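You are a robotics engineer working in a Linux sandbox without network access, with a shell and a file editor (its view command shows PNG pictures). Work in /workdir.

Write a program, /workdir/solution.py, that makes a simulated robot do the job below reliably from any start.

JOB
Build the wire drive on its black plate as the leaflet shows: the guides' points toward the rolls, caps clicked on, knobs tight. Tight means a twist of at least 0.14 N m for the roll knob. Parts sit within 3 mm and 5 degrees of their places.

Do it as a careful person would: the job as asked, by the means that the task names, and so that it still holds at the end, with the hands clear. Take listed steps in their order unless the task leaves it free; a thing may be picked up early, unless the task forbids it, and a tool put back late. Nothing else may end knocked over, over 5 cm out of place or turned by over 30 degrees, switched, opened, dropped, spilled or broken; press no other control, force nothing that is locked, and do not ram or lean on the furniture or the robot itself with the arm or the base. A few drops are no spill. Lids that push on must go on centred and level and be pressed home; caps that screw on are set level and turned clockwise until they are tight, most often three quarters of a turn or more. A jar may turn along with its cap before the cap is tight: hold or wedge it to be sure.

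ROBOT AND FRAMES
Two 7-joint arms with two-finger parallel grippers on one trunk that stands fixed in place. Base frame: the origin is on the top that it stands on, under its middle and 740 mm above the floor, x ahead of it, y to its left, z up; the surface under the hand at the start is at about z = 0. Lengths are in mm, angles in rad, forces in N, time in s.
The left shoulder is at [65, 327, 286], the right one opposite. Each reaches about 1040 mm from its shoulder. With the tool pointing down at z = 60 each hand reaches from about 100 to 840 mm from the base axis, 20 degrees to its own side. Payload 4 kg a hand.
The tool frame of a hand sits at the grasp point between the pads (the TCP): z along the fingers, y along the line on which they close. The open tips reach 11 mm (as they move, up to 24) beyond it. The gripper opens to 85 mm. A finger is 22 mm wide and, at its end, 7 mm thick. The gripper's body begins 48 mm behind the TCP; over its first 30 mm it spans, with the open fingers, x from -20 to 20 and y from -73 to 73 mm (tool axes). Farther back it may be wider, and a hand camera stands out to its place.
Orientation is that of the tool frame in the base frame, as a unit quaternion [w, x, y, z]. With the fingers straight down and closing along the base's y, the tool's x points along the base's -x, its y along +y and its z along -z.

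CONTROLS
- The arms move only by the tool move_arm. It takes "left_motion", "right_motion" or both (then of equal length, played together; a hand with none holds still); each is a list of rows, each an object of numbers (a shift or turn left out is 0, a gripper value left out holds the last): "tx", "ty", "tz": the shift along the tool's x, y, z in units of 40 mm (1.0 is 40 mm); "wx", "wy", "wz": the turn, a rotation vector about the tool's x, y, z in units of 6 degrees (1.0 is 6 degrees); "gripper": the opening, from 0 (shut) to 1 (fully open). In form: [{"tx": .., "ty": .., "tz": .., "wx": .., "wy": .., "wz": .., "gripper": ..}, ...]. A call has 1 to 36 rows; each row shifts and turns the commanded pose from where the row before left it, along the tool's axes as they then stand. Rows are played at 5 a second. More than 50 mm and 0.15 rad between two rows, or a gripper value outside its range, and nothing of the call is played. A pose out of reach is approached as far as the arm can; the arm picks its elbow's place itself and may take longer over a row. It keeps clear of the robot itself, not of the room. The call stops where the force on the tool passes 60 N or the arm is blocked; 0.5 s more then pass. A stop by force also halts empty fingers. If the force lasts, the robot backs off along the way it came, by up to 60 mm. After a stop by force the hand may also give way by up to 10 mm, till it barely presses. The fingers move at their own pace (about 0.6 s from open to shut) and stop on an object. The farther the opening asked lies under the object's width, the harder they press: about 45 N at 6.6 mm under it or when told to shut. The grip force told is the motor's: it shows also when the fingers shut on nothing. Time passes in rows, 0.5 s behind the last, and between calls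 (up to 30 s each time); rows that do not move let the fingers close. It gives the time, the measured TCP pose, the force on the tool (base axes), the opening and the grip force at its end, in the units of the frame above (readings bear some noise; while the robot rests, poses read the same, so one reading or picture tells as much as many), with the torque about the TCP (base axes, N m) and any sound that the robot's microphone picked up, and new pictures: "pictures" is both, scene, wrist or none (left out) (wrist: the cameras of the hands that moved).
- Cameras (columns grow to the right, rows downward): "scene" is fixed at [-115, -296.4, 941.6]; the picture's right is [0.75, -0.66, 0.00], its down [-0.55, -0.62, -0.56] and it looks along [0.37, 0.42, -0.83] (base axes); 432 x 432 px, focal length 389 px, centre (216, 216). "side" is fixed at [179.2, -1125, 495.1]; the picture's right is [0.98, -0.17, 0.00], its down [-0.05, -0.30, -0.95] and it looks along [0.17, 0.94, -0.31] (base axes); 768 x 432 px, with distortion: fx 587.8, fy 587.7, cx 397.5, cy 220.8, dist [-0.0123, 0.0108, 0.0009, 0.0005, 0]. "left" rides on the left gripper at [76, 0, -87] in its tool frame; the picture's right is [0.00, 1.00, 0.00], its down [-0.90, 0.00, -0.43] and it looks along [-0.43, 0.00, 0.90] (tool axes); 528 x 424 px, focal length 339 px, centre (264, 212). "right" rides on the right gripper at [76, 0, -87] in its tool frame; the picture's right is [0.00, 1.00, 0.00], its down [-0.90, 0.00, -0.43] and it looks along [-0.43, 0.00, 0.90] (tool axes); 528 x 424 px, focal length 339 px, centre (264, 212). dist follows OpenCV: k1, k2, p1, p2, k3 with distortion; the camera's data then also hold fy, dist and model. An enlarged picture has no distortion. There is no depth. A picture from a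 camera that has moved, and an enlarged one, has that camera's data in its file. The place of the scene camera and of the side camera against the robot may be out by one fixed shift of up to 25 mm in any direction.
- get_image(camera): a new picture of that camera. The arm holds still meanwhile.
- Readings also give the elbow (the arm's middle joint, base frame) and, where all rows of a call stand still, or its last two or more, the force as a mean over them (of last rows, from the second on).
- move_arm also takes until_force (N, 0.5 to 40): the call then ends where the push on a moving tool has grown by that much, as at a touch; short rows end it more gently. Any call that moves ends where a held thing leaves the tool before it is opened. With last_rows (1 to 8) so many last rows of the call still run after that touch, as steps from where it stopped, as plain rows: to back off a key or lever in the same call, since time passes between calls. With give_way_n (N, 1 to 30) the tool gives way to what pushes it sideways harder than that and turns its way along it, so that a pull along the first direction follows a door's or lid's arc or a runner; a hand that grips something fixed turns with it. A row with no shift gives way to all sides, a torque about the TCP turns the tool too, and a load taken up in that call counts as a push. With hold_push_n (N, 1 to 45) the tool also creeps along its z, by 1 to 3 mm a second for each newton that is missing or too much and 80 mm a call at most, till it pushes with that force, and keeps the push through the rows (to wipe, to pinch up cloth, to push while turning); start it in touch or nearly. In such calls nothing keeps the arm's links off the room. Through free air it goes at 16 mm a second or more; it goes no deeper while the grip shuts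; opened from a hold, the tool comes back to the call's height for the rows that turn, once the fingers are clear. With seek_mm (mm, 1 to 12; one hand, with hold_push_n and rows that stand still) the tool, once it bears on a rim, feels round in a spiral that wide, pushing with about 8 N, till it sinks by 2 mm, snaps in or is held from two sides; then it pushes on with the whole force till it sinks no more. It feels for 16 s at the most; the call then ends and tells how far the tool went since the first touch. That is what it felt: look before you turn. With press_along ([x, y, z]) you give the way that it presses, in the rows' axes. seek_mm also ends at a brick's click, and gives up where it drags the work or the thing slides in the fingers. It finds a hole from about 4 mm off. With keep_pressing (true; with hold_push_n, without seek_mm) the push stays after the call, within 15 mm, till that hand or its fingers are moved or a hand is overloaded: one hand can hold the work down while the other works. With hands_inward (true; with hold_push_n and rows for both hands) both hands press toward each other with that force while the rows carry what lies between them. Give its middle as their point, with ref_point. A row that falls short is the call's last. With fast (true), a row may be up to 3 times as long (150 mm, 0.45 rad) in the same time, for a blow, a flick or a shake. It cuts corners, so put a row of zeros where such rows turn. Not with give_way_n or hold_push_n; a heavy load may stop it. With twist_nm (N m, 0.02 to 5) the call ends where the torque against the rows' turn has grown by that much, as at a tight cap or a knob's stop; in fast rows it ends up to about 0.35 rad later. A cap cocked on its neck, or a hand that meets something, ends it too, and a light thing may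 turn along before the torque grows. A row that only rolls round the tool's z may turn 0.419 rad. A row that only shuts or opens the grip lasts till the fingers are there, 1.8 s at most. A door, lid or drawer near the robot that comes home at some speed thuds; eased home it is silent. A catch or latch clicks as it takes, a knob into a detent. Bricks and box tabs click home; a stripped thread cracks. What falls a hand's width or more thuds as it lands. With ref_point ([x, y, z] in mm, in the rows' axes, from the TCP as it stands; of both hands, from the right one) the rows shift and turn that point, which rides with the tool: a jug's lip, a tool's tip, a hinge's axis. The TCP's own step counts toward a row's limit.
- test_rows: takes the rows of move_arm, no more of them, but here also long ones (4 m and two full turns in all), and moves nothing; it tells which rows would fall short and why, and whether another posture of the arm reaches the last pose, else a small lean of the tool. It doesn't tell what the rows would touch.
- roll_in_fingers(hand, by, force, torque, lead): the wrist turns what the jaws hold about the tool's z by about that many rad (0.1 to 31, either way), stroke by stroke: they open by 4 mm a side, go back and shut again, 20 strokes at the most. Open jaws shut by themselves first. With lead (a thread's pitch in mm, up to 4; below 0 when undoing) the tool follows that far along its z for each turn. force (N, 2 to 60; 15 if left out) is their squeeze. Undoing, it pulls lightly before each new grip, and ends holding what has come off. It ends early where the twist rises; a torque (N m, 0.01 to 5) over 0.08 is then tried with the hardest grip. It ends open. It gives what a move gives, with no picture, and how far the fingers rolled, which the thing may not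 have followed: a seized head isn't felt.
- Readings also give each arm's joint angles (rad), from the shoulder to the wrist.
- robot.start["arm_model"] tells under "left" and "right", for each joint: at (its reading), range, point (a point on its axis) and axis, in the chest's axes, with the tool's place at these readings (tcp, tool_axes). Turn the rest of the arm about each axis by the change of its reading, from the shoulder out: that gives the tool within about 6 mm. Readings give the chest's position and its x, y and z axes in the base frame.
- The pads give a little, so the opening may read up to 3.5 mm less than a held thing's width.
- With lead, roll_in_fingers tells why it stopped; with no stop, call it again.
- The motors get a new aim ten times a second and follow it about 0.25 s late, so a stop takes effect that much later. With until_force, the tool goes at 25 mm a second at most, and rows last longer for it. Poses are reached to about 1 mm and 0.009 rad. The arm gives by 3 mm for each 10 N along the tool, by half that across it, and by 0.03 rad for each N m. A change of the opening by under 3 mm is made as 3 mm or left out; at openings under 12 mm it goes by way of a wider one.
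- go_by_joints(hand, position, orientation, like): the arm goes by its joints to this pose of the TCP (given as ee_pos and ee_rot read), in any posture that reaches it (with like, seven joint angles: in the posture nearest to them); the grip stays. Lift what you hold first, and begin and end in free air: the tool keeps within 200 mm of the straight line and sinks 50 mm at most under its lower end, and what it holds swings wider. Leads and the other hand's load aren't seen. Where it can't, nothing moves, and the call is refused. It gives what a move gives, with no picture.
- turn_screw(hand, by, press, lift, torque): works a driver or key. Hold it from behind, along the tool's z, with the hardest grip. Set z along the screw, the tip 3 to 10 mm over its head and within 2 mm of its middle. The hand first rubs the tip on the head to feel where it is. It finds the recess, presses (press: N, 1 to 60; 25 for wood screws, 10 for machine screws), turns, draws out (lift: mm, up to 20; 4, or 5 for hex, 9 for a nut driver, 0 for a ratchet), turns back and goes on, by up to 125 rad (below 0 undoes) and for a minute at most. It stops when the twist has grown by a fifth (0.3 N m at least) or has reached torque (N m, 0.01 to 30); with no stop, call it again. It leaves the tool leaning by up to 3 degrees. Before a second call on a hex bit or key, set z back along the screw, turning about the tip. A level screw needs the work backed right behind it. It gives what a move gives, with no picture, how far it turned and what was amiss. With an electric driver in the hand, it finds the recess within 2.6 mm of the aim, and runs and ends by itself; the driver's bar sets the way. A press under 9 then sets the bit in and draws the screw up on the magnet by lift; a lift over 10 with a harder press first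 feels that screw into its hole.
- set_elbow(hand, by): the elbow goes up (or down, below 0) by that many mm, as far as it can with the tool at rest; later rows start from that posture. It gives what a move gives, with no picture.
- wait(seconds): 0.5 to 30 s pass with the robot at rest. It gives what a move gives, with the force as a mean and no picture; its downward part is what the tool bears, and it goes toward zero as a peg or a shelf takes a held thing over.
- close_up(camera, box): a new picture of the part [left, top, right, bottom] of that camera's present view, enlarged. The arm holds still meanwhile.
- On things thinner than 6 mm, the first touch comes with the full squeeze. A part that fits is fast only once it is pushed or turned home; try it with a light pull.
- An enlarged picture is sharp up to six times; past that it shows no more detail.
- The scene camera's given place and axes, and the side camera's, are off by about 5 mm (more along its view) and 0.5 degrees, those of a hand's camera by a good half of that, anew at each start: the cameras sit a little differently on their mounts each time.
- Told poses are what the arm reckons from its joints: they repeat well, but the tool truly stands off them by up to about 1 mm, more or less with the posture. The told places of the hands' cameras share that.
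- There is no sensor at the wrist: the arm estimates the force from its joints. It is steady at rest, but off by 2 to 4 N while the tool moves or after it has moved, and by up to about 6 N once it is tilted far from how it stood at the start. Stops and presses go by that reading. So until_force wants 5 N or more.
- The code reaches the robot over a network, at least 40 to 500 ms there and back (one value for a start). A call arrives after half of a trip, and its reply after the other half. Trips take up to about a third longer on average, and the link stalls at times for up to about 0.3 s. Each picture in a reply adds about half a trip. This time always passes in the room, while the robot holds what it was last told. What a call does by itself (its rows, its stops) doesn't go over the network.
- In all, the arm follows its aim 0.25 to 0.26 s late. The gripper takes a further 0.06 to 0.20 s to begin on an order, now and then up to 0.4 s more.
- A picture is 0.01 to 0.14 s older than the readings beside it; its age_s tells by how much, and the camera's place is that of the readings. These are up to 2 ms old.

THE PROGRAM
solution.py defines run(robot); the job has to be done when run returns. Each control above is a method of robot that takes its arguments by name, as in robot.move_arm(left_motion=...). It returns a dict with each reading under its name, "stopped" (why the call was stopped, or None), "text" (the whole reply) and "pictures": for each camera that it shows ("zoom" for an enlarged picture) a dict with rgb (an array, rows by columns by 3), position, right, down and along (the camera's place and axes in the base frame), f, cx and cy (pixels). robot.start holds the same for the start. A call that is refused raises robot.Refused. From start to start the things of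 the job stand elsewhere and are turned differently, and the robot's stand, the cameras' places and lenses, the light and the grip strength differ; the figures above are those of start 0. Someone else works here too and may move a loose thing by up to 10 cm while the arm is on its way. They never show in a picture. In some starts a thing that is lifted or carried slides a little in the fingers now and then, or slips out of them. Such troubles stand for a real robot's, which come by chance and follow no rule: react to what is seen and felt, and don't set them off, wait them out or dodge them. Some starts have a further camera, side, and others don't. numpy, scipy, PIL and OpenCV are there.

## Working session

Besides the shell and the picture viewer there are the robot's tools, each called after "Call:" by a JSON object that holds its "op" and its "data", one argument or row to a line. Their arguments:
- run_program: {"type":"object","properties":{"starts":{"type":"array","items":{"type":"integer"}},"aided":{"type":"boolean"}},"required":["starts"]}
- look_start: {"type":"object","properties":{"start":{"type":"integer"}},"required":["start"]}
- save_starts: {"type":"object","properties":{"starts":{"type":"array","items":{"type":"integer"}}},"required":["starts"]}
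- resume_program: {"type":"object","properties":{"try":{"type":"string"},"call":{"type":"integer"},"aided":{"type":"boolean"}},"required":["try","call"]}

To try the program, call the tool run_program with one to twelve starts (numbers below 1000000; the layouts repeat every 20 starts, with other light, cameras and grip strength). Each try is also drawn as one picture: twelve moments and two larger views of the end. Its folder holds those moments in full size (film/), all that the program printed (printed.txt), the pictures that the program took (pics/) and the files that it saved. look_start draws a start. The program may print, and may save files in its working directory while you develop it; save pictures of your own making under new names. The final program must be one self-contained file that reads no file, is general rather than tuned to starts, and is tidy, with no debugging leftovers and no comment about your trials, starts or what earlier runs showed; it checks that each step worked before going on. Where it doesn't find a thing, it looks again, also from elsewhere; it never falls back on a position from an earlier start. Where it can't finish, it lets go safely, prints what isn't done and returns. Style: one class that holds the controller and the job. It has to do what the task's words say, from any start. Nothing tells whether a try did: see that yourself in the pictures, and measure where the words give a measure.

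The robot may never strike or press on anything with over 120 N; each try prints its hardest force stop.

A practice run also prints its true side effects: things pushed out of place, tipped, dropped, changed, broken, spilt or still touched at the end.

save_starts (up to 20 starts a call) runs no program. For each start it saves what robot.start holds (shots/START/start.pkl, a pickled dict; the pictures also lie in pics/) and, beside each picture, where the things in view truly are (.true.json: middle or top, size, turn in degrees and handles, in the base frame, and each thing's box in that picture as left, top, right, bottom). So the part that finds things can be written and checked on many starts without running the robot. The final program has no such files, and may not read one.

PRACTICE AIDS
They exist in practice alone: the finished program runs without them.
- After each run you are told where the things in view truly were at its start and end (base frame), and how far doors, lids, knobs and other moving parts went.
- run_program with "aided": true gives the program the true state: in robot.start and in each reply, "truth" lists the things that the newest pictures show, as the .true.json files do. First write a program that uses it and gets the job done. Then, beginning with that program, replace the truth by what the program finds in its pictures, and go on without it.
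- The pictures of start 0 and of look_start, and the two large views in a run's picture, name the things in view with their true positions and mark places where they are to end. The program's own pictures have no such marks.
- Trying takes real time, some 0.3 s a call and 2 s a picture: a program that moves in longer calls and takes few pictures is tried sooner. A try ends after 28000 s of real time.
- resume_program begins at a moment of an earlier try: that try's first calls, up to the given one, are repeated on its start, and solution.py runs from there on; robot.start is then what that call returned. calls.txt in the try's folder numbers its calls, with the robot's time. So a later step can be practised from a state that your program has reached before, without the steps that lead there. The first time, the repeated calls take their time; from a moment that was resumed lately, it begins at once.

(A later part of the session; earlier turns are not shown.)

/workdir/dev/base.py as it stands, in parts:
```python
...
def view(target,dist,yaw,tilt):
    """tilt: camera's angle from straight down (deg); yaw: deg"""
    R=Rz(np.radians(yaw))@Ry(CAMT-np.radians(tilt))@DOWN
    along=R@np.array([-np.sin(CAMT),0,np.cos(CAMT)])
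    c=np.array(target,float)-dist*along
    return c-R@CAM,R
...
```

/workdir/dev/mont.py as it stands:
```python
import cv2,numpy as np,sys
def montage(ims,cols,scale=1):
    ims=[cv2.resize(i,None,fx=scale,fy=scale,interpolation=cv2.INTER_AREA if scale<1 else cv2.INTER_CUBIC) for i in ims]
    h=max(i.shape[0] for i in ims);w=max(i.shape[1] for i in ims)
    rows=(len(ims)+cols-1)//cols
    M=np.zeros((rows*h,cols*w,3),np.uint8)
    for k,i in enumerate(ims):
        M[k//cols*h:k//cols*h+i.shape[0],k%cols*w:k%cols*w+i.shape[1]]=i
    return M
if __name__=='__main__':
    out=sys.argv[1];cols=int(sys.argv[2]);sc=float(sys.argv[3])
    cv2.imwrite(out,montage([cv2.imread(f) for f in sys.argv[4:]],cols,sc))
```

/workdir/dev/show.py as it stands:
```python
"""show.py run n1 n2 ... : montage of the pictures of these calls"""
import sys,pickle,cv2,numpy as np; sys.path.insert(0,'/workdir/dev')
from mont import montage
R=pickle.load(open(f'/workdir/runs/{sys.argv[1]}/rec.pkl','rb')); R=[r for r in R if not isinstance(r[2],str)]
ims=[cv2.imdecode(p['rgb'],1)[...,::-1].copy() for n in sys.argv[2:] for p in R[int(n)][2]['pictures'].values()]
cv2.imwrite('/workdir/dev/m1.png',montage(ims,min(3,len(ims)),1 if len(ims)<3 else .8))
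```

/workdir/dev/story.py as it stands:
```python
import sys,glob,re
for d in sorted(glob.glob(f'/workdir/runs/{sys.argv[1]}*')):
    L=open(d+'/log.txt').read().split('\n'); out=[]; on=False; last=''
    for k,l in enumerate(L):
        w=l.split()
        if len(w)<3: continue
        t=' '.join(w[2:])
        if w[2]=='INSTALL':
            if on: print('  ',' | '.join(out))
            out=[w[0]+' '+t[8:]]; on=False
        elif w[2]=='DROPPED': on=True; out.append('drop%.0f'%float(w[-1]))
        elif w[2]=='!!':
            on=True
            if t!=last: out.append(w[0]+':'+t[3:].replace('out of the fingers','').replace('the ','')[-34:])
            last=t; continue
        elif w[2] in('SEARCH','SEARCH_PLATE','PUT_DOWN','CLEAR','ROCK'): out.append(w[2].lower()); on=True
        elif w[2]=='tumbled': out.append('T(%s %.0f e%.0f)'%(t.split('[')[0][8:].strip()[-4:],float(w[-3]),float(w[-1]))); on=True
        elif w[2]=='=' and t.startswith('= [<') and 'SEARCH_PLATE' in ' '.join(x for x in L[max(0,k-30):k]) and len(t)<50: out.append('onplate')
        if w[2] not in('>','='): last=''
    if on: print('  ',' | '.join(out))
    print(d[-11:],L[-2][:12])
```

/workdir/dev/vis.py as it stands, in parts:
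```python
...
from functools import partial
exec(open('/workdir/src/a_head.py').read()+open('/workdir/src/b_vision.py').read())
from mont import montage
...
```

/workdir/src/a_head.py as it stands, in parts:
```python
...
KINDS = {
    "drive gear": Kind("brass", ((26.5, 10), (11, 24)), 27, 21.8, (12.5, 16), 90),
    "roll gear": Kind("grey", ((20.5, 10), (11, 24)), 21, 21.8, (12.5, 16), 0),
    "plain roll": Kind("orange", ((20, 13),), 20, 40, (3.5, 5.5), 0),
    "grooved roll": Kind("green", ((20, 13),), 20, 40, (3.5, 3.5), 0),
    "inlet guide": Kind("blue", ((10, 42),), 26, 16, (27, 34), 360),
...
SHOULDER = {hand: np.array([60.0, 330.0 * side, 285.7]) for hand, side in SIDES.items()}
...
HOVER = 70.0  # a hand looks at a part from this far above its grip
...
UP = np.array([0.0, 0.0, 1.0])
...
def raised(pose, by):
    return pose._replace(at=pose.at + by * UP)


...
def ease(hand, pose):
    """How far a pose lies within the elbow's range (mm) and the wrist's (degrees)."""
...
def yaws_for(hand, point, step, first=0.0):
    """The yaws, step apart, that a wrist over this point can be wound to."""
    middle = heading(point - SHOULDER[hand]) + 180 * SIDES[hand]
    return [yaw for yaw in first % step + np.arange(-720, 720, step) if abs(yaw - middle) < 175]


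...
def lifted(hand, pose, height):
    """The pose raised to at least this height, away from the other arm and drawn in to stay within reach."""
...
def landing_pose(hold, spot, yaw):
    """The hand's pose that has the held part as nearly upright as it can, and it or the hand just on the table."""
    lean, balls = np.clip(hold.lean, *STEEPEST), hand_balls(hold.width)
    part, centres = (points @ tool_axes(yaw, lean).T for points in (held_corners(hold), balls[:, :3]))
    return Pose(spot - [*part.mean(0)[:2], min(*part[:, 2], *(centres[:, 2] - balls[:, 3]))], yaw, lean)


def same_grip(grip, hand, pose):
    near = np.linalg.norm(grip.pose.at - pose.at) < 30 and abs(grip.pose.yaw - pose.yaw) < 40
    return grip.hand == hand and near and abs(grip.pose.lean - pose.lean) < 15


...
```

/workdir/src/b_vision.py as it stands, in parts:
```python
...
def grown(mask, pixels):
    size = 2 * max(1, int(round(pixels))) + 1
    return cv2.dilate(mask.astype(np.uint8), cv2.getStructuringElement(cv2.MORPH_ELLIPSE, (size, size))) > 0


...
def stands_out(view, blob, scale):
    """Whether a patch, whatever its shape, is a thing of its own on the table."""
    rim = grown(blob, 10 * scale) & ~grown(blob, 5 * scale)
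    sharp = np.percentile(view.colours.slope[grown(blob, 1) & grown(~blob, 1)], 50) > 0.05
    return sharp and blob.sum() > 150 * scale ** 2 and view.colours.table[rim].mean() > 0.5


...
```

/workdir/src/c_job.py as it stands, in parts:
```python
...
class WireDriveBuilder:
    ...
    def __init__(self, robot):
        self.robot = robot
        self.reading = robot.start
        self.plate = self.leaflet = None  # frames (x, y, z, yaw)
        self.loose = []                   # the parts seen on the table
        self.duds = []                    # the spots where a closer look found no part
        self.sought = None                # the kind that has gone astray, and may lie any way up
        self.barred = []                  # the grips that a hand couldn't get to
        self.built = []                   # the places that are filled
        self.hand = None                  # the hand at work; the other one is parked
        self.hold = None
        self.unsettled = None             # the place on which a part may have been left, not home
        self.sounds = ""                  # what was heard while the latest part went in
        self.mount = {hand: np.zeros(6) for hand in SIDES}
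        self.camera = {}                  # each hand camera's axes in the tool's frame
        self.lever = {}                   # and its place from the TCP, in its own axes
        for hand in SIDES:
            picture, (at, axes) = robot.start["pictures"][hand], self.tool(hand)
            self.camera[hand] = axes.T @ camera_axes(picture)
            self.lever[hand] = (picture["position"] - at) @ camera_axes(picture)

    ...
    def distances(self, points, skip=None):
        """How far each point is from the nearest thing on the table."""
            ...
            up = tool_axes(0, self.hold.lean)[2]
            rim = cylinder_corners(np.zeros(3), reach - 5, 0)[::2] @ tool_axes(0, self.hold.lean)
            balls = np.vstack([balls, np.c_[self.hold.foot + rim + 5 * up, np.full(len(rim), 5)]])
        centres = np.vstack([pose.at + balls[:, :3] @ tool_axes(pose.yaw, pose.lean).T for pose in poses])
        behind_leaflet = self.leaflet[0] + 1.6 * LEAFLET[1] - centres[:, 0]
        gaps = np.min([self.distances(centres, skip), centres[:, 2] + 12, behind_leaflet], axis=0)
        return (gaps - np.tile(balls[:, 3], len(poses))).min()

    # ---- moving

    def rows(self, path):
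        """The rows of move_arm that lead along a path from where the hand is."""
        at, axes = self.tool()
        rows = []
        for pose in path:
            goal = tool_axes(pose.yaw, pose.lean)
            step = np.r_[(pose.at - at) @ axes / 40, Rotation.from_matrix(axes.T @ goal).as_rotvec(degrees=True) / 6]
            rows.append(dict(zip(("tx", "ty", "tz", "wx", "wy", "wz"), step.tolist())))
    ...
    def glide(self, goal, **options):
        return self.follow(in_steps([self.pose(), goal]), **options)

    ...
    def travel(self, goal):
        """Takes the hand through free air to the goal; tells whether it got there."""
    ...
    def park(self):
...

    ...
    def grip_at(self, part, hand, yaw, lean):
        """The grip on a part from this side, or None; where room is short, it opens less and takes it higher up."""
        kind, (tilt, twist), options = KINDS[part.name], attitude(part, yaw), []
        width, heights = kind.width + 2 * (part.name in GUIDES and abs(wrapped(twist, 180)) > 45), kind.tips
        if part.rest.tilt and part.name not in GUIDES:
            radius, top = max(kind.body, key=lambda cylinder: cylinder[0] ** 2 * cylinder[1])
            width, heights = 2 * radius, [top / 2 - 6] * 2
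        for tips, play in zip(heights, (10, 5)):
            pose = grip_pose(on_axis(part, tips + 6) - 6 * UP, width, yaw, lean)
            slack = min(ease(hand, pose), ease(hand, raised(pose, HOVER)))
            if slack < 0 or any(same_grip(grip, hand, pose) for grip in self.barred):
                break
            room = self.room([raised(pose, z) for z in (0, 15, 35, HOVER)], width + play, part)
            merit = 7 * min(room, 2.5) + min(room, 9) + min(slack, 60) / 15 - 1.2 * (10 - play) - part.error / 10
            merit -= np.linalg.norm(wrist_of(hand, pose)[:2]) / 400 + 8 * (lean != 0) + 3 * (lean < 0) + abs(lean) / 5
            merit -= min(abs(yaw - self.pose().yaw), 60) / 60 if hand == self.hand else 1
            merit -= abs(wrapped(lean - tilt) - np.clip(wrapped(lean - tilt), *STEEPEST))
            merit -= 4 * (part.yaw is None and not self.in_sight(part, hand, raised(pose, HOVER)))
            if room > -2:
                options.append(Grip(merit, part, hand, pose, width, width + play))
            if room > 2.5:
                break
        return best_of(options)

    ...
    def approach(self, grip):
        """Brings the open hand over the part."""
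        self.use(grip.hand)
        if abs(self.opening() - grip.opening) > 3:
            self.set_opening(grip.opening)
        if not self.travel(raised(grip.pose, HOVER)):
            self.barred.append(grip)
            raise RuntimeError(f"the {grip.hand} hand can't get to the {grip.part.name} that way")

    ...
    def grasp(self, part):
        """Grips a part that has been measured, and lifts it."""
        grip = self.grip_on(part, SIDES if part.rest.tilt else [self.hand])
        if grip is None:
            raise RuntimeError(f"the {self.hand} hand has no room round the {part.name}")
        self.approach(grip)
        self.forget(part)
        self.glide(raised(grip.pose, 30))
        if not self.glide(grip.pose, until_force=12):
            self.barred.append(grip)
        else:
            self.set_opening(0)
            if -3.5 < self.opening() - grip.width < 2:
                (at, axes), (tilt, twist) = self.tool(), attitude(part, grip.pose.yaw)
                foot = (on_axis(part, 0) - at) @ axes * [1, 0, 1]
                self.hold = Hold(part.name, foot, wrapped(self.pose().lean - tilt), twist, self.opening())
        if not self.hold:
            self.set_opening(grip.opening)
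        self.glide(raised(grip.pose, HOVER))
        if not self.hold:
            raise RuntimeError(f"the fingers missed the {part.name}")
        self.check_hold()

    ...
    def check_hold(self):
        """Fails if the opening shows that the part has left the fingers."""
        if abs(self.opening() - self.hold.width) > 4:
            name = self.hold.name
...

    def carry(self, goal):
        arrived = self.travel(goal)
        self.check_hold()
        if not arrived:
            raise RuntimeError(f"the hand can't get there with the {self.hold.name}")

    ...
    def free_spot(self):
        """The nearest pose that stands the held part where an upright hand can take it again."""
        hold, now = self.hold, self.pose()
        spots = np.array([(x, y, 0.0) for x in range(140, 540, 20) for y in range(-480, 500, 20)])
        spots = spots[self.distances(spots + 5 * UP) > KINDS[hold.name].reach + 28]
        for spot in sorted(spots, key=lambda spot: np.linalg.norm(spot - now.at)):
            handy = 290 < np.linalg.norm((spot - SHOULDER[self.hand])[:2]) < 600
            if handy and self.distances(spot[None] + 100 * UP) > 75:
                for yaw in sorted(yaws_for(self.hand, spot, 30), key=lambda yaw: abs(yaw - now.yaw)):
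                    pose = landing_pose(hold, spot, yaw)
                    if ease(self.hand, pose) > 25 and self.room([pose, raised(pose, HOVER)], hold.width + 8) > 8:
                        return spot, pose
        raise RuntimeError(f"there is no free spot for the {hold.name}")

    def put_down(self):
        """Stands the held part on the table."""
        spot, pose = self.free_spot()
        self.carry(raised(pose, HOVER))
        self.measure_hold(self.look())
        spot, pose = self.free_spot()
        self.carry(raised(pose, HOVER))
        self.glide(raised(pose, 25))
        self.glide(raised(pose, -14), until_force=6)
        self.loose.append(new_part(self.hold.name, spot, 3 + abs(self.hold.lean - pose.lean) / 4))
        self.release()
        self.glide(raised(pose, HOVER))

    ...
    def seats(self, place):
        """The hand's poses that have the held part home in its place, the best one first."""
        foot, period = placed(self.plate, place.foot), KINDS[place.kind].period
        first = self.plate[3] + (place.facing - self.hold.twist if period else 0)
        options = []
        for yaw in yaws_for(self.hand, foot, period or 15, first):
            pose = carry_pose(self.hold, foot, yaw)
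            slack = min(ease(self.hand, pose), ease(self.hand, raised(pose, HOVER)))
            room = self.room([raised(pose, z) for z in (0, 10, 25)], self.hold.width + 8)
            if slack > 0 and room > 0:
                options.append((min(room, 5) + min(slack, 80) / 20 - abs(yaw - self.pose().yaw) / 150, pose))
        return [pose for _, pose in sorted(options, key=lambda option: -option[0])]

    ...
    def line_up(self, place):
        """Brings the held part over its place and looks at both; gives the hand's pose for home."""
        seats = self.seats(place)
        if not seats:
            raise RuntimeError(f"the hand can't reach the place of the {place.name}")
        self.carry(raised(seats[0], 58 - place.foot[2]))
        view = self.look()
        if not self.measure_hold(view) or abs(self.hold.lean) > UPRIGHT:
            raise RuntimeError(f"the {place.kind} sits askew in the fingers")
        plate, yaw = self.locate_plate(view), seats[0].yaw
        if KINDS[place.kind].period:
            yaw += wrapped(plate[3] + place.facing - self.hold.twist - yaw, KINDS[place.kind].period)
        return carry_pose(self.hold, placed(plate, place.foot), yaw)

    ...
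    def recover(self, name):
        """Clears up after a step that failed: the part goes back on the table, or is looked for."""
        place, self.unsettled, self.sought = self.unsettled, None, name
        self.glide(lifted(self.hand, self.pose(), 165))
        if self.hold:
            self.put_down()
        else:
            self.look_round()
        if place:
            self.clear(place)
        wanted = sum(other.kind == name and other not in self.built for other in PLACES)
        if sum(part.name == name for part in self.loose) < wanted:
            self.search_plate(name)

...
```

```bash
cd /workdir; python3 dev/story.py 031 | cut -c1-1100; for s in 9 10; do grep -c . runs/031_start$s/log.txt; tail -3 runs/031_start$s/log.txt | cut -c1-200; done; cat runs/031_start10/printed.txt | tail -5
```

```text
   51 drive gear | drop23 | 62:drive gear slipped  | 80:drive gear sits askew in fingers | put_down
   127 front right gear | drop10 | 137:roll gear slipped 
   264 right grooved roll | put_down
   322 middle guide | put_down
   377 left cap | drop18 | 391:cap slipped  | search_plate
   445 drive gear's cap | search | T(cap 180 e65) | put_down | 463:hand can't get there with cap | put_down | 468:hand can't get there with cap | put_down | 472:hand can't get there with cap | put_down | 477:hand can't get there with cap | put_down | 481:hand can't get there with cap | put_down | 486:hand can't get there with cap | put_down | 490:hand can't get there with cap | put_down | 495:hand can't get there with cap | put_down | 499:hand can't get there with cap | put_down | 504:hand can't get there with cap | put_down | 508:hand can't get there with cap | put_down | 513:hand can't get there with cap | put_down | 517:hand can't get there with cap | put_down | 522:hand can't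 get there with cap | put_down | 526:hand can't get there with cap | put_down | 531:hand can't get there with cap | put_down | 535:hand can't get there with cap | put_down | 540:hand can't get there with cap | put_down | 544:hand can't get there with cap | put_down | 549:hand can't get there with cap | put_down | 553:hand can't get there with cap | put_down | 558:hand can't get there with cap | put_down | 562
031_start10  589  959.4 
   51 drive gear | drop12 | 65:drive gear slipped 
   126 back left gear | drop-22 | 136:roll gear slipped  | T(gear 120 e14) | T(knob 30 e17) | 142:roll gear isn't where it was seen
   164 back right gear | 171:as taken for a roll gear is a knob | 177:as taken for a roll gear is a knob | search | T(gear 76 e16) | T(knob 45 e14) | 192:roll gear isn't where it was seen | search | T(gear 120 e31) | T(knob 30 e16) | put_down | drop8 | 242:roll gear slipped  | search
   295 right plain roll | put_down
   335 left grooved roll | drop-22 | 345:grooved roll slipped 
   371 right grooved roll | T(roll 60 e0) | 378:ooved roll isn't where it was seen | T(roll 45 e10) | 387:ooved roll isn't where it was seen | search_plate | onplate
   462 outlet guide | drop21 | 473:outlet guide slipped  | put_down
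   537 right cap | drop1 | 547:cap slipped 
   568 drive gear's cap | drop16 | 578:cap slipped  | search_plate | search | put_down
031_start11  682 1615.0 
   72 front left gear | drop15 | 82:roll gear slipped 
   104 front right gear | drop-11 | 114:roll gear slipped 
   140 back left gear | T(gear 135 e16) | T(knob 104 e8) | 143:roll gear isn't where it was seen | search_plate | drop-3 | 168:roll gear slipped 
   190 back right gear | T(gear 121 e26) | T(knob 180 e18) | 193:t hand has no room round roll gear | T(gear 0 e-0) | T(knob 0 e-0) | 202:roll gear isn't where it was seen | 209:as taken for a roll gear is a knob | T(gear 0 e-0) | T(knob 0 e-0) | 216:roll gear isn't where it was seen | T(gear 90 e-0) | T(knob 90 e1) | 225:roll gear isn't where it was seen | 232:as taken for a roll gear is a knob | T(gear 106 e6) | T(knob 106 e6) | 238:roll gear isn't where it was seen | T(gear 119 e32) | T(knob 90 e18) | put_down
   281 left plain roll | put_down
   360 right grooved roll | 373:fingers missed grooved roll | drop-15 | 386:grooved roll slipped  | T(roll 58 e24) | 399:fingers missed grooved roll | search_plate | search | search_plate | onplate | T(roll 28 e61) | 492:and has no room round grooved roll | T(roll 48 e5) | 502:ooved roll isn't where it was seen | search | search_plate | onplate | T(roll 75 e0) | 635:ooved roll isn't where it was seen | search | search_plate | onplate | T(roll 27 e60) | 717:and has no room round grooved roll | T(roll 47 e4) | 727:ooved roll isn't where it was seen | search | search_plate | onplate | T(roll 75 e0) | 860:ooved roll isn't where it was seen | search | search_plate | onplate | T(roll 39 e55) | put_down
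   976 inlet guide | drop25 | 990:inlet guide slipped  | put_down
   1035 middle guide | drop1 | 1048:middle guide slipped  | put_down | put_down
031_start12 1221 2881.0 
   51 drive gear | 64:fingers missed drive gear
   109 front right gear | T(gear 0 e31) | T(knob 29 e15)
   128 back left gear | drop4 | 141:roll gear slipped 
   163 back right gear | T(gear 104 e6) | T(knob 91 e8) | 166:roll gear isn't where it was seen | T(gear 150 e18) | T(knob 59 e11) | 172:roll gear isn't where it was seen | T(gear 180 e17) | T(knob 90 e9) | 179:roll gear isn't where it was seen | T(gear 134 e22) | T(knob 44 e10) | put_down | drop-4 | 219:roll gear slipped  | 226:as taken for a roll gear is a knob | 236:as taken for a roll gear is a knob | search
   270 left plain roll | drop-5 | 284:plain roll slipped 
   311 right plain roll | T(roll 62 e18) | 323:fingers missed plain roll | T(roll 74 e23) | 332: hand has no room round plain roll | search | T(roll 91 e10) | 353:plain roll isn't where it was seen | search | T(roll 48 e24) | 382:fingers missed plain roll | T(roll 56 e79) | put_down
   444 right grooved roll | drop-38 | 454:grooved roll slipped  | search_plate | T(roll 0 e70) | put_down
   544 outlet guide | drop15 | 558:outlet guide slipped  | search_plate | onplate | put_down | put_down
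   629 left cap | drop-29 | 641:cap slipped  | search_plate | onplate
   690 drive gear's cap | put_down
031_start13  769 1845.8 
   128 back right gear | put_down | drop2 | 154:roll gear slipped 
   180 left plain roll | drop17 | 194:plain roll slipped  | rock
   219 right plain roll | put_down
   259 left grooved roll | put_down | drop-21 | 287:grooved roll slipped  | rock | 308:grooved roll doesn't go in | put_down | clear | 323:fingers missed grooved roll | 329:fingers missed grooved roll | 335:fingers missed grooved roll
   354 right grooved roll | 364:grooved roll slipped 
   386 inlet guide | drop19 | 397:inlet guide slipped  | put_down
   440 middle guide | put_down
   499 left cap | drop17 | 511:cap slipped 
   532 right cap | drop13 | 542:cap slipped 
   563 drive gear's cap | drop14 | 577:cap slipped  | T(cap 180 e68) | put_down | T(cap 90 e47) | put_down
   636 left knob | T(gear 105 e12) | T(knob 103 e11) | 639:knob isn't where it was seen
   665 right knob | drop-30 | 676:knob slipped  | search | T(gear 90 e8) | T(knob 107 e7) | 730:knob isn't where it was seen | search | T(gear 0 e-0) | T(knob 0 e-0) | 774:knob isn't where it was seen | T(gear 70 e1) | T(knob 87 e3) | 780:knob isn't where it was seen | search | search_plate | onplate
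031_start14  880 2158.2 
   51 drive gear | drop-39 | 63:drive gear slipped  | T(gear 61 e11) | 73:drive gear isn't where it was seen | search_plate
   107 front left gear | drop13 | 120:roll gear slipped  | search_plate | rock
   176 back left gear | drop5 | 189:roll gear slipped 
   211 back right gear | T(gear 122 e31) | T(knob 149 e18) | 217:t hand has no room round roll gear | 224:as taken for a roll gear is a knob | 230:as taken for a roll gear is a knob | search | T(gear 113 e8) | T(knob 76 e8) | 245:roll gear isn't where it was seen | search | T(gear 76 e7) | T(knob 30 e10) | 286:roll gear isn't where it was seen | search | T(gear 103 e6) | T(knob 88 e8) | 330:roll gear isn't where it was seen | search | T(gear 88 e4) | T(knob 88 e5) | 377:roll gear isn't where it was seen | search | T(gear 93 e2) | T(knob 90 e3) | 437:roll gear isn't where it was seen | search | T(gear 118 e4) | T(knob 76 e7) | 484:roll gear isn't where it was seen | search | search_plate | T(gear 113 e6) | T(knob 75 e7) | 568:roll gear isn't where it was seen | search | T(gear 77 e8) | T(knob 30 e11) | 609:roll gear isn't where it was seen | search | T(gear 76 e3) | T(knob 88 e8) | 653:roll gear isn't where it was seen | search | T(gear 88 e4) | T(knob 88 e5) | 700:roll gear isn't where it was seen | search | T(gear 88 e3) | T(knob 90 e8) | 725:roll gear isn't where it was seen
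/031_start9  730 2025.2 
1114
 728 2017.6       > get_image
 729 2019.8 > move l 5  [531.3 175.8 344.6] F [0.7 -1.4 -1.0] w 31.9 j -0.2 0.2 -0.8 1.6 0.5 1.0 -0.7 
 730 2025.2 > go_b l 0  [249.8 540.3 344.8] F [1.6 -1.2 -0.8] w 31.9 j -0.9 -0.1 -0.1 1.8 -0.0 1.4 0.8 
1269
 587  944.7 > move l 1  [-48.9 -217.3 29.7] F [0.7 -1.7 -1.6] w 34.8 j 1.5 1.3 -1.1 1.8 1.9 1.6 -2.4 
 588  946.3 > move l 10  [-62.4 -203.0 218.1] F [-0.4 -3.2 -2.6] w 34.8 j 1.4 1.2 -1.7 1.7 1.8 2.0 -2.1 {'left hand out of reach, approached as far as the arm can': "row 5 (row 5: the arm would meet t
 589  959.4 > go_b l 0  [250.0 540.0 344.6] F [-1.2 -2.1 1.2] w 34.8 j -0.9 -0.1 -0.1 1.8 -0.0 1.4 0.8 
Not fitted: drive gear's cap, left knob, right knob
calls 589 t 959.4 cpu 39 troubles []
```

```bash
cd /workdir && awk '$1>=452 && $1<=468' runs/031_start10/log.txt | cut -c1-250 | grep -v 'fit_edges' | head -40; echo; grep -n "stopped" runs/031_start13/log.txt | grep -v "changed by as much\|roll" | cut -c1-260 | head
```

```text
 452  792.2       > move l 9  [248.6 -185.3 97.9] F [0.5 -1.8 0.3] w 34.8 j 1.3 0.8 0.1 1.4 -0.1 0.9 2.0 
 452  792.2     INSPECT <cap [ 248.5 -184.4]>
 453  792.2       > get_image
 454  792.2       > close_up
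 454  792.2       tumbled cap [ 248.28 -185.31    1.52    8.      0.      0.  ] tilt 180 evidence 65.47
 454  792.2       = [True <cap [ 248.3 -185.3] T180/0>]
 454  792.2     GRASP <cap [ 248.3 -185.3] T180/0>
 454  792.2       TRAVEL P(235.0,-185.3,97.1,y0.0,l-46.0)
 455  801.2         > move l 9  [234.6 -185.0 97.1] F [0.5 -2.3 -1.2] w 34.8 j 1.8 0.9 0.3 1.6 0.8 0.9 0.9 
 456  802.4       > move l 3  [235.3 -185.0 57.4] F [2.4 -2.8 0.7] w 34.8 j 1.8 0.9 0.2 1.6 0.8 0.9 0.8 
 457  804.6       > move l 3 {'until_force': 12} [235.0 -185.8 26.5] F [0.3 -1.7 0.9] w 34.8 j 1.8 1.0 0.2 1.6 0.9 0.9 0.8 
 458  805.8       > move l 1  [235.0 -185.7 26.5] F [0.2 -1.8 1.0] w 26.6 j 1.8 1.0 0.2 1.6 0.9 0.9 0.8 
 459  807.2       > move l 4  [234.9 -185.4 97.4] F [1.2 -0.6 0.0] w 26.6 j 1.8 0.9 0.2 1.6 0.9 1.0 0.9 
 459  807.2       = H(cap,[-2.03  0.   16.49],l133.9,t8.0,w26.6)
 459  807.2     = H(cap,[-2.03  0.   16.49],l133.9,t8.0,w26.6)
 459  807.2   PUT_DOWN
 459  807.2     TRAVEL P(218.5,-180.0,101.7,y180.0,l70.0)
 460  812.3       > move l 36  [-29.1 -251.8 202.4] F [0.4 1.3 -1.2] w 26.6 j 1.9 0.6 0.3 1.4 -0.2 0.9 -0.1 {'left hand out of reach, approached as far as the arm can': 'row 22 (row 22: the arm would meet the other arm; short by 7.0 mm and '}
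 461  814.1       > move l 6  [-81.9 -204.8 346.1] F [-0.3 -0.9 -0.2] w 26.6 j 2.0 0.4 0.3 1.2 -0.1 1.3 -0.2 
 461  814.1       REFUSED go_by_joints it found no way there; nothing moved
 462  815.8       > move l 18  [-35.3 -269.3 324.4] F [0.3 0.7 -0.7] w 26.6 j 2.1 0.5 0.4 1.3 0.0 1.0 -0.6 {'left hand out of reach, approached as far as the arm can': "row 5 (row 5: the arm would meet the robot's body; short by 18.0 mm an"}
 463  819.8       > move l 23  [5.8 -273.0 331.1] F [0.6 -1.9 -0.7] w 26.6 j 1.7 0.5 -0.4 1.4 0.9 1.2 -1.5 {'left hand out of reach, approached as far as the arm can': 'row 6 (row 6: the arm would meet the other arm; short by 8.0 mm and 0.'}
 463  819.8     !! the hand can't get there with the cap
 463  819.8   RECOVER cap
 464  820.6     > move l 5  [-2.6 -265.1 330.6] F [1.6 -3.0 -0.2] w 26.6 j 1.7 0.5 -0.4 1.4 0.9 1.2 -1.5 {'left hand out of reach, approached as far as the arm can': "row 1 (row 1: the arm would meet the robot's body; short by 23.0 mm an"}
 464  820.6     PUT_DOWN
 464  820.6       TRAVEL P(121.3,-209.2,101.7,y150.0,l70.0)
 464  820.6         REFUSED go_by_joints it found no way there; nothing moved
 465  824.5         > move l 15  [-48.7 -217.0 340.8] F [1.0 -1.5 -1.0] w 26.6 j 1.4 0.9 -1.6 1.4 1.6 1.9 -1.9 {'left hand out of reach, approached as far as the arm can': "row 3 (row 3: the arm would meet the robot's body; short by 34.0 mm an"}
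 466  825.3         > move l 13  [-48.4 -217.2 340.6] F [1.0 -1.4 -0.9] w 26.6 j 1.4 0.9 -1.6 1.4 1.6 1.9 -1.9 {'left hand out of reach, approached as far as the arm can': "row 1 (row 1: the arm would meet the robot's body; short by 31.0 mm an"}
 466  825.3         REFUSED go_by_joints it found no way there; nothing moved
 467  826.2         > move l 13  [-48.4 -217.2 340.6] F [1.1 -1.5 -0.9] w 26.6 j 1.4 0.9 -1.6 1.4 1.6 1.9 -1.9 {'left hand out of reach, approached as far as the arm can': "row 1 (row 1: the arm would meet the robot's body; short by 34.0 mm an"}
 468  827.1         > move l 13  [-48.4 -217.3 340.6] F [1.0 -1.4 -1.0] w 26.6 j 1.4 0.9 -1.6 1.4 1.6 1.9 -1.9 {'left hand out of reach, approached as far as the arm can': "row 1 (row 1: the arm would meet the robot's body; short by 31.0 mm an"}
 468  827.1       !! the hand can't get there with the cap
 468  827.1     !! the hand can't get there with the cap
 468  827.1   PUT_DOWN
 468  827.1     TRAVEL P(121.3,-209.2,101.7,y150.0,l70.0)
 468  827.1       REFUSED go_by_joints it found no way there; nothing moved

227: 123  229.6       > move r 36 {'until_force': 5} [373.3 55.2 86.3] F [0.3 -0.6 1.3] w 21.6 j 1.0 0.7 0.2 1.6 -0.2 0.8 1.1 {'stopped': 'stopped in row 35 (right hand): the force on the tool changed by as mu'}
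615: 306  661.6       > move l 4 {'hold_push_n': 8, 'seek_mm': 2.5} [414.2 124.6 85.3] F [-0.5 1.2 0.0] w 40.0 j 0.7 0.6 0.2 2.0 -0.2 0.7 -0.3 {'stopped': 'stopped in row 4 (left hand): it sank and bears again, or is held from', 'the left tool went since the f
616: 306  661.6         TEXT [t: 661.6 the left tool went since the first touch: [-0.4, -1.0, -13.5] stopped in row 4 (left hand): it sank and bears again, or is held from two sides; the commanded pose is now the measured one]
644: 321  698.4       > move r 3 {'until_force': 12} [444.9 -22.4 69.4] F [-0.1 0.6 -0.3] w 49.6 j 0.5 0.7 -0.3 1.6 0.2 0.8 0.7 {'stopped': 'stopped in row 1 (right hand): the force on the tool changed by as muc'}
740: 378  807.9       > move l 3  [466.6 13.9 82.5] F [0.1 0.3 0.1] w 45.1 j 0.8 0.7 0.2 1.6 -0.2 0.8 -0.4 {'stopped': 'stopped in row 2 (left hand): the force on the tool passed its limit a', 'stops so far': '1, the hardest at 60 N'}
824: 419  872.2       > move l 4 {'hold_push_n': 8, 'seek_mm': 2.5} [414.0 55.0 86.4] F [0.9 0.5 -0.4] w 39.6 j 0.6 0.6 -0.1 1.8 0.1 0.7 -0.7 {'stopped': 'stopped in row 4 (left hand): it sank and bears again, or is held from', 'the left tool went since the fi
825: 419  872.2         TEXT [t: 872.2 the left tool went since the first touch: [-1.0, -0.6, -13.6] stops so far: 1, the hardest at 60 N stopped in row 4 (left hand): it sank and bears again, or is held from two sides; the commanded pose is now the measured o
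871: 439  906.9       > move l 4 {'hold_push_n': 8, 'seek_mm': 2.5} [372.8 124.3 85.6] F [0.6 0.4 0.3] w 40.0 j 0.5 0.5 -0.1 2.1 0.1 0.6 -0.7 {'stopped': 'stopped in row 4 (left hand): it sank and bears again, or is held from', 'the left tool went since the fi
872: 439  906.9         TEXT [t: 906.9 the left tool went since the first touch: [-1.4, -0.5, -13.6] stops so far: 1, the hardest at 60 N stopped in row 4 (left hand): it sank and bears again, or is held from two sides; the commanded pose is now the measured o
995: 499 1007.0       > move l 4 {'hold_push_n': 8, 'seek_mm': 2.5} [374.7 55.5 85.9] F [-1.0 1.4 0.7] w 40.0 j 0.5 0.6 -0.3 1.9 0.3 0.7 -1.0 {'stopped': 'stopped in row 4 (left hand): it sank and bears again, or is held from', 'the left tool went since the fi
```

```bash
cd /workdir && awk '$1>=211 && $1<=247' runs/031_start9/log.txt | cut -c1-170 | grep -v '> ' | head -40; python3 dev/show.py 031_start9 216 217 244 245 285 286
```

```text
 211  471.8       fit_edges roll gear [414.67  25.89  49.89 -90.28   0.     0.  ] d [-0.23 -0.19 -0.11  0.    0.    0.  ] share 0.86
 211  471.8       = True
 211  471.8 INSTALL back right gear
 211  471.8   PICK roll gear G(25.1,<roll gear [ 377.2 -143.1]>,right,P(377.2,-143.1,36.2,y-270.0,l0.0),21.8,31.8)
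 213  480.6     TRAVEL P(377.2,-143.1,106.2,y-270.0,l0.0)
 215  492.5     INSPECT <roll gear [ 377.2 -143.1]>
 217  492.5       fit_edges roll gear [ 377.7  -124.43    0.01    0.      0.      0.  ] d [ 0.19 -0.    0.01  0.    0.    0.  ] share 0.70
 217  492.5       fit_edges knob [ 380.41 -127.4     0.01    0.      0.      0.  ] d [-0.1   0.03  0.01  0.    0.    0.  ] share 0.52
 217  492.5       tumbled roll gear [ 373.58 -134.41    0.41   -9.12   -0.57    1.7 ] tilt 121.59 evidence 31.39
 217  492.5       tumbled knob [ 379.12 -134.72   -0.71   53.61    0.08   -1.09] tilt 149.29 evidence 17.88
 217  492.5       = [True <roll gear [ 373.6 -134.4] T122/0>]
 217  492.5     GRASP <roll gear [ 373.6 -134.4] T122/0>
 217  492.5       !! the right hand has no room round the roll gear
 217  492.5     !! the right hand has no room round the roll gear
 217  492.5   RECOVER roll gear
 218  510.2     LOOK_ROUND
 218  510.2       TRAVEL P(379.4,-112.8,229.3,y-270.0,l25.0)
 220  512.4   PICK roll gear G(29.4,<knob [ 377.7 -222.2]>,right,P(377.7,-222.2,40.5,y-270.0,l0.0),25,35)
 221  516.1     TRAVEL P(377.7,-222.2,110.5,y-270.0,l0.0)
 222  518.8     INSPECT <knob [ 377.7 -222.2]>
 224  518.8       fit_edges roll gear [ 380.29 -218.33    0.      0.      0.      0.  ] d [0.15 0.31 0.   0.   0.   0.  ] share 0.19
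 224  518.8       fit_edges knob [ 378.35 -222.54   -0.01    0.      0.      0.  ] d [ 0.01 -0.29 -0.01  0.    0.    0.  ] share 0.97
 224  518.8       = [True <knob [ 378.3 -222.5]>]
 224  518.8     !! what was taken for a roll gear is a knob
 224  518.8   RECOVER roll gear
 225  521.2     LOOK_ROUND
 225  521.2       TRAVEL P(379.6,-192.8,229.3,y-270.0,l25.0)
 227  523.4   PICK roll gear G(28.2,<knob [ 313.3 -136.3]>,right,P(313.3,-136.3,40.5,y-270.0,l0.0),25,35)
 227  523.4     TRAVEL P(313.3,-136.3,110.5,y-270.0,l0.0)
 228  527.9     INSPECT <knob [ 313.3 -136.3]>
 230  527.9       fit_edges roll gear [ 313.9  -132.71   -0.      0.      0.      0.  ] d [ 0.    0.55 -0.    0.    0.    0.  ] share 0.22
 230  527.9       fit_edges knob [ 311.79 -136.62    0.      0.      0.      0.  ] d [0.29 0.24 0.   0.   0.   0.  ] share 0.96
 230  527.9       = [True <knob [ 311.8 -136.6]>]
 230  527.9     !! what was taken for a roll gear is a knob
 230  527.9   RECOVER roll gear
 231  530.3     LOOK_ROUND
 231  530.3       TRAVEL P(314.1,-106.9,229.3,y-270.0,l25.0)
 233  532.4   SEARCH roll gear
 240  555.2   PICK roll gear G(24.6,<roll gear [ 436.5 -611.9]>,right,P(436.5,-611.9,36.2,y-135.0,l0.0),21.8,31.8)
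 241  557.4     TRAVEL P(436.5,-611.9,106.2,y-135.0,l0.0)
```

View /workdir/dev/m1.png

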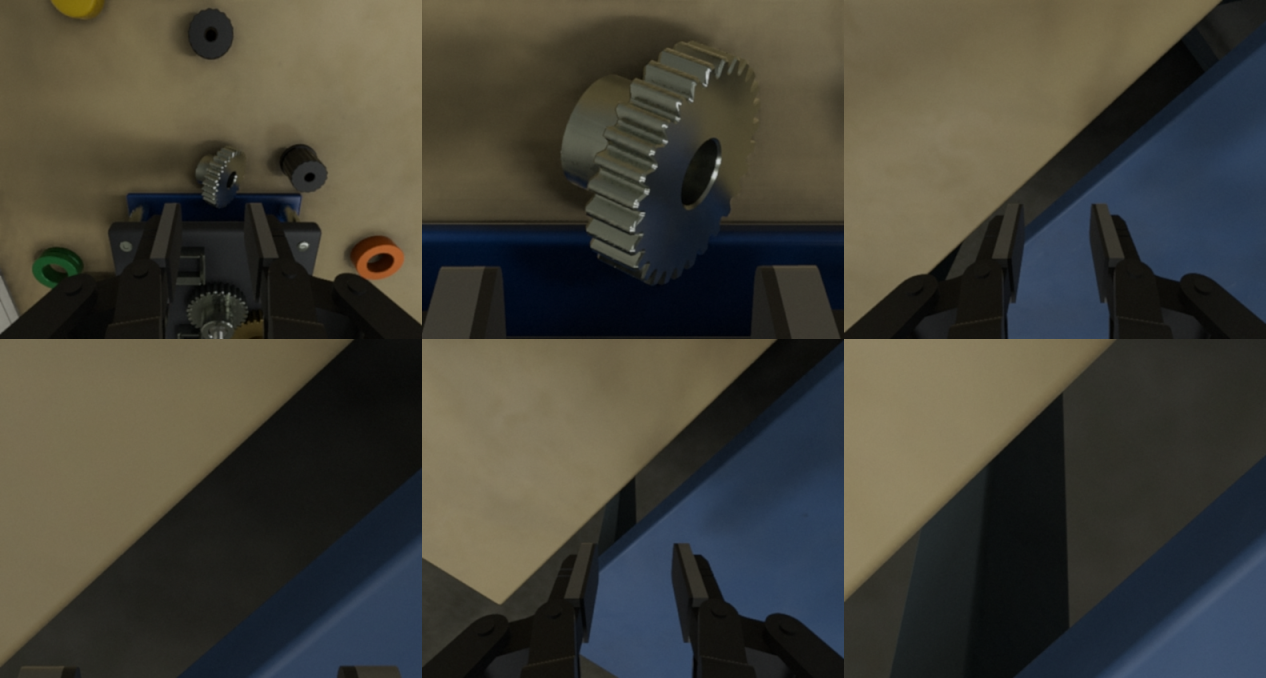

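```bash
cd /workdir && awk '$1>=369 && $1<=385' runs/031_start13/log.txt | cut -c1-200 | grep -v 'fit_edges' | head -40; python3 dev/show.py 031_start13 317 318 375 376 380
```

```text
 369  786.8     > get_image
 369  786.8     = [<outlet guide [272.  229.8]> <middle guide [400.  480.4]> <grooved roll [ 348.6 -143. ]> <grooved roll [ 279.9 -139.2]> <cap [111.    7.5]> <cap [127.8 -75. ]> <cap [254.  -39.1]> <
 369  786.8   PICK plain roll G(19.9,<plain roll [479.   22.1]>,left,P(479.0,22.1,25.4,y180.0,l0.0),40,50)
 370  790.9     > go_b r 0  [249.7 -540.0 345.1] F [1.6 1.1 -1.0] w 85.2 j -0.9 -0.1 -0.0 1.8 0.0 1.4 0.8 
 371  792.1     > move l 1  [249.8 539.9 345.0] F [0.5 -0.2 -0.8] w 49.9 j -0.8 -0.1 -0.0 1.8 -0.0 1.4 0.8 
 371  792.1     TRAVEL P(479.0,22.1,95.4,y180.0,l0.0)
 372  797.3       > go_b l 0  [479.0 22.3 344.6] F [0.0 -0.2 -0.2] w 49.9 j 0.8 0.5 0.3 1.1 -0.1 1.6 -0.5 
 373  799.7       > move l 9  [479.7 22.5 95.7] F [-0.5 -0.2 -1.0] w 49.9 j 0.8 0.7 0.3 1.5 -0.2 0.9 -0.5 
 373  799.7     INSPECT <plain roll [479.   22.1]>
 374  799.7       > get_image
 375  799.7       > close_up
 375  799.7       tumbled plain roll [465.41  15.14  -0.92 176.32  -0.6   -2.76] tilt 47.80 evidence 23.95
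 375  799.7       = [True <plain roll [465.4  15.1] T48/0>]
 375  799.7     GRASP <plain roll [465.4  15.1] T48/0>
 376  805.7       > move l 1  [479.7 22.5 95.9] F [-0.5 -0.2 -1.0] w 45.1 j 0.8 0.7 0.3 1.5 -0.2 0.9 -0.5 
 376  805.7       TRAVEL P(464.5,15.3,103.7,y176.3,l0.0)
 377  806.9         > move l 3  [464.9 15.3 103.5] F [-0.3 -0.6 -1.2] w 45.1 j 0.8 0.7 0.2 1.6 -0.2 0.9 -0.4 
 378  807.9       > move l 3  [466.6 13.9 82.5] F [0.1 0.3 0.1] w 45.1 j 0.8 0.7 0.2 1.6 -0.2 0.8 -0.4 {'stopped': 'stopped in row 2 (left hand): the force on the tool passed its limit a', 'stops so f
 379  810.9       > move l 4 {'until_force': 12} [463.9 16.0 33.6] F [-0.6 1.3 0.1] w 45.1 j 0.8 0.8 0.2 1.6 -0.2 0.7 -0.4 {'stops so far': '1, the hardest at 60 N'}
 380  812.6       > move l 1  [464.4 15.4 34.1] F [-0.2 1.6 -0.4] w 0.0 j 0.8 0.8 0.2 1.6 -0.2 0.8 -0.4 {'stops so far': '1, the hardest at 60 N'}
 381  813.8       > move l 1  [464.4 15.3 34.2] F [-0.3 1.5 -0.4] w 44.9 j 0.8 0.8 0.2 1.6 -0.2 0.8 -0.4 {'stops so far': '1, the hardest at 60 N'}
 382  815.2       > move l 4  [464.5 15.9 103.9] F [0.3 -0.1 -0.3] w 44.9 j 0.8 0.7 0.2 1.6 -0.2 0.9 -0.4 {'stops so far': '1, the hardest at 60 N'}
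 382  815.2       !! the fingers missed the plain roll
 382  815.2     !! the fingers missed the plain roll
 382  815.2   RECOVER plain roll
 383  816.6     > move l 4  [464.7 16.2 164.9] F [-0.1 -0.2 -0.3] w 44.9 j 0.8 0.6 0.2 1.5 -0.2 1.1 -0.5 {'stops so far': '1, the hardest at 60 N'}
 383  816.6     LOOK_ROUND
 383  816.6       TRAVEL P(434.7,16.4,228.7,y180.0,l25.0)
 384  818.6         > move l 7  [434.2 15.8 228.5] F [-0.1 -1.4 0.7] w 44.9 j 1.3 0.3 0.5 1.9 0.2 0.7 -1.0 {'stops so far': '1, the hardest at 60 N'}
 385  818.6       > get_image
 385  818.6   PICK plain roll G(9.6,<plain roll [527.5 -59.1]>,left,P(515.2,-59.1,26.6,y180.0,l46.0),40,50)
```

View /workdir/dev/m1.png

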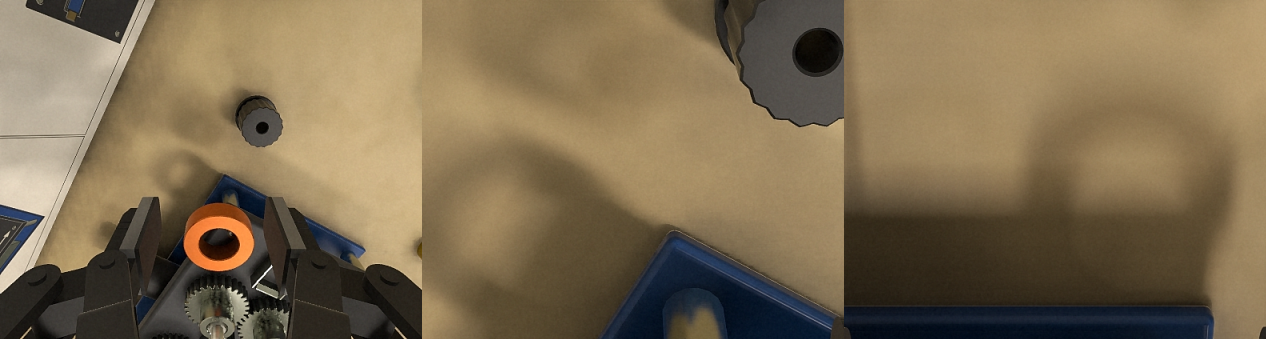

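```bash
cd /workdir && cat > /tmp/sub.py <<'E'
def sub(f,a,b,n=1):
    s=open(f).read(); assert s.count(a)==n,(f,a,s.count(a)); open(f,'w').write(s.replace(a,b))
A,B,C='/workdir/src/a_head.py','/workdir/src/b_vision.py','/workdir/src/c_job.py'
E
python3 - <<'E'
exec(open('/tmp/sub.py').read())
sub(A,'''def same_grip(grip, hand, pose):
    near = np.linalg.norm(grip.pose.at - pose.at) < 30 and abs(grip.pose.yaw - pose.yaw) < 40
    return grip.hand == hand and near and abs(grip.pose.lean - pose.lean) < 15
''','''def much_the_same(pose, other):
    near = np.linalg.norm(other.at - pose.at) < 30
    return near and abs(other.yaw - pose.yaw) < 40 and abs(other.lean - pose.lean) < 15
''')
sub(C,"        self.barred = []                  # the grips that a hand couldn't get to\n","        self.barred = []                  # (hand, pose) where taking a part or putting it down has failed\n")
sub(C,'''    # ---- moving
''','''    def slack(self, hand, pose):
        """How easily a hand gets down to this pose; below zero if it can't, or has failed there before."""
        if any(hand == failed and much_the_same(pose, other) for failed, other in self.barred):
            return -1.0
        return min(ease(hand, pose), ease(hand, raised(pose, HOVER)))

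    # ---- moving
''')
sub(C,"""            slack = min(ease(hand, pose), ease(hand, raised(pose, HOVER)))
            if slack < 0 or any(same_grip(grip, hand, pose) for grip in self.barred):
                break
""","""            slack = self.slack(hand, pose)
            if slack < 0:
                break
""")
sub(C,"self.barred.append(grip)","self.barred.append((grip.hand, grip.pose))",3)
sub(C,"""        self.glide(raised(grip.pose, 30))
        if not self.glide(grip.pose, until_force=12):""","""        if not self.glide(grip.pose, until_force=12):""")
sub(C,"""            slack = min(ease(self.hand, pose), ease(self.hand, raised(pose, HOVER)))
            room = self.room([raised(pose, z) for z in (0, 10, 25)], self.hold.width + 8)
""","""            slack = self.slack(self.hand, pose)
            room = self.room([raised(pose, z) for z in (0, 10, 25)], self.hold.width + 8)
""")
sub(C,'''    def carry(self, goal):
        arrived = self.travel(goal)
        self.check_hold()
        if not arrived:
''','''    def carry(self, pose, height):
        """Brings the held part to this height over a pose."""
        arrived = self.travel(raised(pose, height))
        self.check_hold()
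        if not arrived:
            self.barred.append((self.hand, pose))
''')
sub(C,"self.carry(raised(pose, HOVER))","self.carry(pose, HOVER)",2)
sub(C,"self.carry(raised(seats[0], 58 - place.foot[2]))","self.carry(seats[0], 58 - place.foot[2])")
s=open(C).read()
a=s.index("        spots = spots[self.distances(spots + 5 * UP)"); b=s.index('        raise RuntimeError(f"there is no free spot')
s=s[:a]+'''        spots = spots[self.distances(spots + 5 * UP) > KINDS[hold.name].reach + 28]
        spots = spots[self.distances(spots + 100 * UP) > 75]
        spots = spots[abs(np.linalg.norm((spots - SHOULDER[self.hand])[:, :2], axis=1) - 445) < 155]
        ways = [(spot, yaw) for spot in spots for yaw in yaws_for(self.hand, spot, 30)]
        for spot, yaw in sorted(ways, key=lambda way: np.linalg.norm(way[0] - now.at) + abs(way[1] - now.yaw)):
            pose = landing_pose(hold, spot, yaw)
            if self.slack(self.hand, pose) > 25 and self.room([pose, raised(pose, HOVER)], hold.width + 8) > 8:
                return spot, pose
'''+s[b:]
open(C,'w').write(s)
sub(C,"""        self.glide(lifted(self.hand, self.pose(), 165))
""","""        if not self.glide(lifted(self.hand, self.pose(), 165)):
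            self.park()
""")
sub(B,"""    rim = grown(blob, 10 * scale) & ~grown(blob, 5 * scale)
""","""    rim = grown(blob, 10 * scale) & ~grown(blob, 5 * scale) & ~view.hidden
""")
sub(B,"view.colours.table[rim].mean() > 0.5","view.colours.table[rim].sum() > 0.75 * rim.sum()")
E
sed -n '/def inspect/,/return True/p' src/c_job.py
```

```text
    def inspect(self, part):
        """Measures the part under the hand; tells whether there is one."""
        view = self.look()
        close = self.zoom(view, part.spot + KINDS[part.name].body[-1][1] / 2 * UP, 2 * KINDS[part.name].reach + 22)
        found = identify(close, part.name, part.spot)
        self.forget(part)
        if found is None:
            self.duds.append(part.spot)
            return False
        part.name, pose, part.rest = found
        part.spot, part.yaw = np.r_[pose[:2], part.spot[2]], pose[3]
        part.votes, part.error = Counter({part.name: 10}), 0.5
        self.note(part)
        return True
```

```bash
cd /workdir && cat dev/dl.py | head -60; cat /tmp/e6.py | head -40
```

```text
import sys, pickle, glob
sys.path.insert(0, '/workdir')
import numpy as np, cv2
from types import SimpleNamespace
def load():
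    out = []
    for f in sorted(glob.glob('/workdir/runs/02[789]_start*/drops.pkl'), key=lambda s: (s.split('_start')[0], int(s.split('start')[1].split('/')[0]))):
        for d in pickle.load(open(f, 'rb')):
            d['run'] = f.split('/')[-2]
            for key in ('views', 'closes'):
                d[key] = [SimpleNamespace(**{**v, 'rgb': cv2.imdecode(v['rgb'], 1)}) for v in d[key]]
            out.append(d)
    return out
if __name__ == '__main__':
    import solution as S
    np.set_printoptions(suppress=True, precision=0)
    for i, d in enumerate(load()):
        loc = None if d['centre'] is None else (d['centre'] - d['plate'][:3] * [1, 1, 0]) @ S.turned('z', d['plate'][3])
        print(i, d['run'], d['name'], len(d['built']), loc, d['tilt'], len(d['views']), len(d['closes']))
import pickle,numpy as np
np.set_printoptions(suppress=True,precision=1,linewidth=200)
R=pickle.load(open('/tmp/R2.pkl','rb'))
for r in R:
    if r['name']==r['kind']:
        t=min(r['true'],180-r['true']) if r['name'].endswith('roll') else r['true']
        r['t_']=t
        if abs(r['tilt']-t)>8 or (t>0 and abs(r['err']).max()>2.5): print(r['i'],r['name'],t,'-> %.0f'%r['tilt'],'e %.0f st %.2f'%(r['e'],r['st']),r['err'])
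for n in sorted({r['name'] for r in R}):
    print(n,'fallen',np.sort([r['e'] for r in R if r['name']==n==r['kind'] and r['t_']]).round().astype(int),'\n   upright',np.sort([r['e'] for r in R if r['name']==n==r['kind'] and not r['t_']]).round().astype(int)[[0,-1]])
own={r['i']:r for r in R if r['name']==r['kind'] and r['k']==0}
print('confusions',[(r['i'],r['kind'],r['true'],round(own[r['i']]['e']),round(r['e']),round(r['tilt'])) for r in R if r['name']!=r['kind']!='none' and r['e']>0.8*own[r['i']]['e']])
print('none',[(r['i'],r['name'],round(r['e']),round(r['tilt']),round(r['st'],2)) for r in R if r['kind']=='none'])
print('other',np.sort([r['e'] for r in R if r['name']!=r['kind']]).round().astype(int))
```

```bash
cd /workdir && python3 /tmp/e6.py 2>&1 | grep -A1 fallen | cut -c1-200; grep -h " tumbled " runs/031*/log.txt | awk '{n=$4; if($5!~/^\[/) n=n" "$5; print n, int($NF)}' | sort -k1,1 -k2,2 -k3,3n | awk '{k=$1; if(NF>2)k=$1" "$2; a[k]=a[k]" "$NF} END{for(k in a) print k, a[k]}'
```

```text
cap fallen [39 43 46 47 59 59 59 61 68 69 70 71] 
   upright [48 66]
drive gear fallen [26 29 31 36 63 74] 
   upright [60 62]
grooved roll fallen [44 72 78 80 84 88 89 90 92 93] 
   upright [ 95 116]
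knob fallen [29 35 36 39 39 45 49 50 54 62 63 64 65 68 70 72 75 78 81] 
   upright [45 88]
plain roll fallen [48 78 80 83 84 86 90 93 94 94] 
   upright [ 74 123]
roll gear fallen [14 21 28 30 31 37 40 45 46 47 48 49 51 53 56 56 57 62 63 65 65 67] 
   upright [25 55]
roll gear  0 0 0 0 1 1 2 2 3 3 3 5 5 6 6 7 7 7 7 11 14 15 16 17 17 22 26 31 31 31 31
grooved roll  0 0 0 4 5 9 24 55 59 61 70
cap  47 65 67
plain roll  9 18 22 23 79
knob  0 0 0 0 11 11 11 13 15 16 16 17 17 18 3 3 4 5 5 6 6 6 7 7 7 7 8 8 9 9 9
drive gear  11
```

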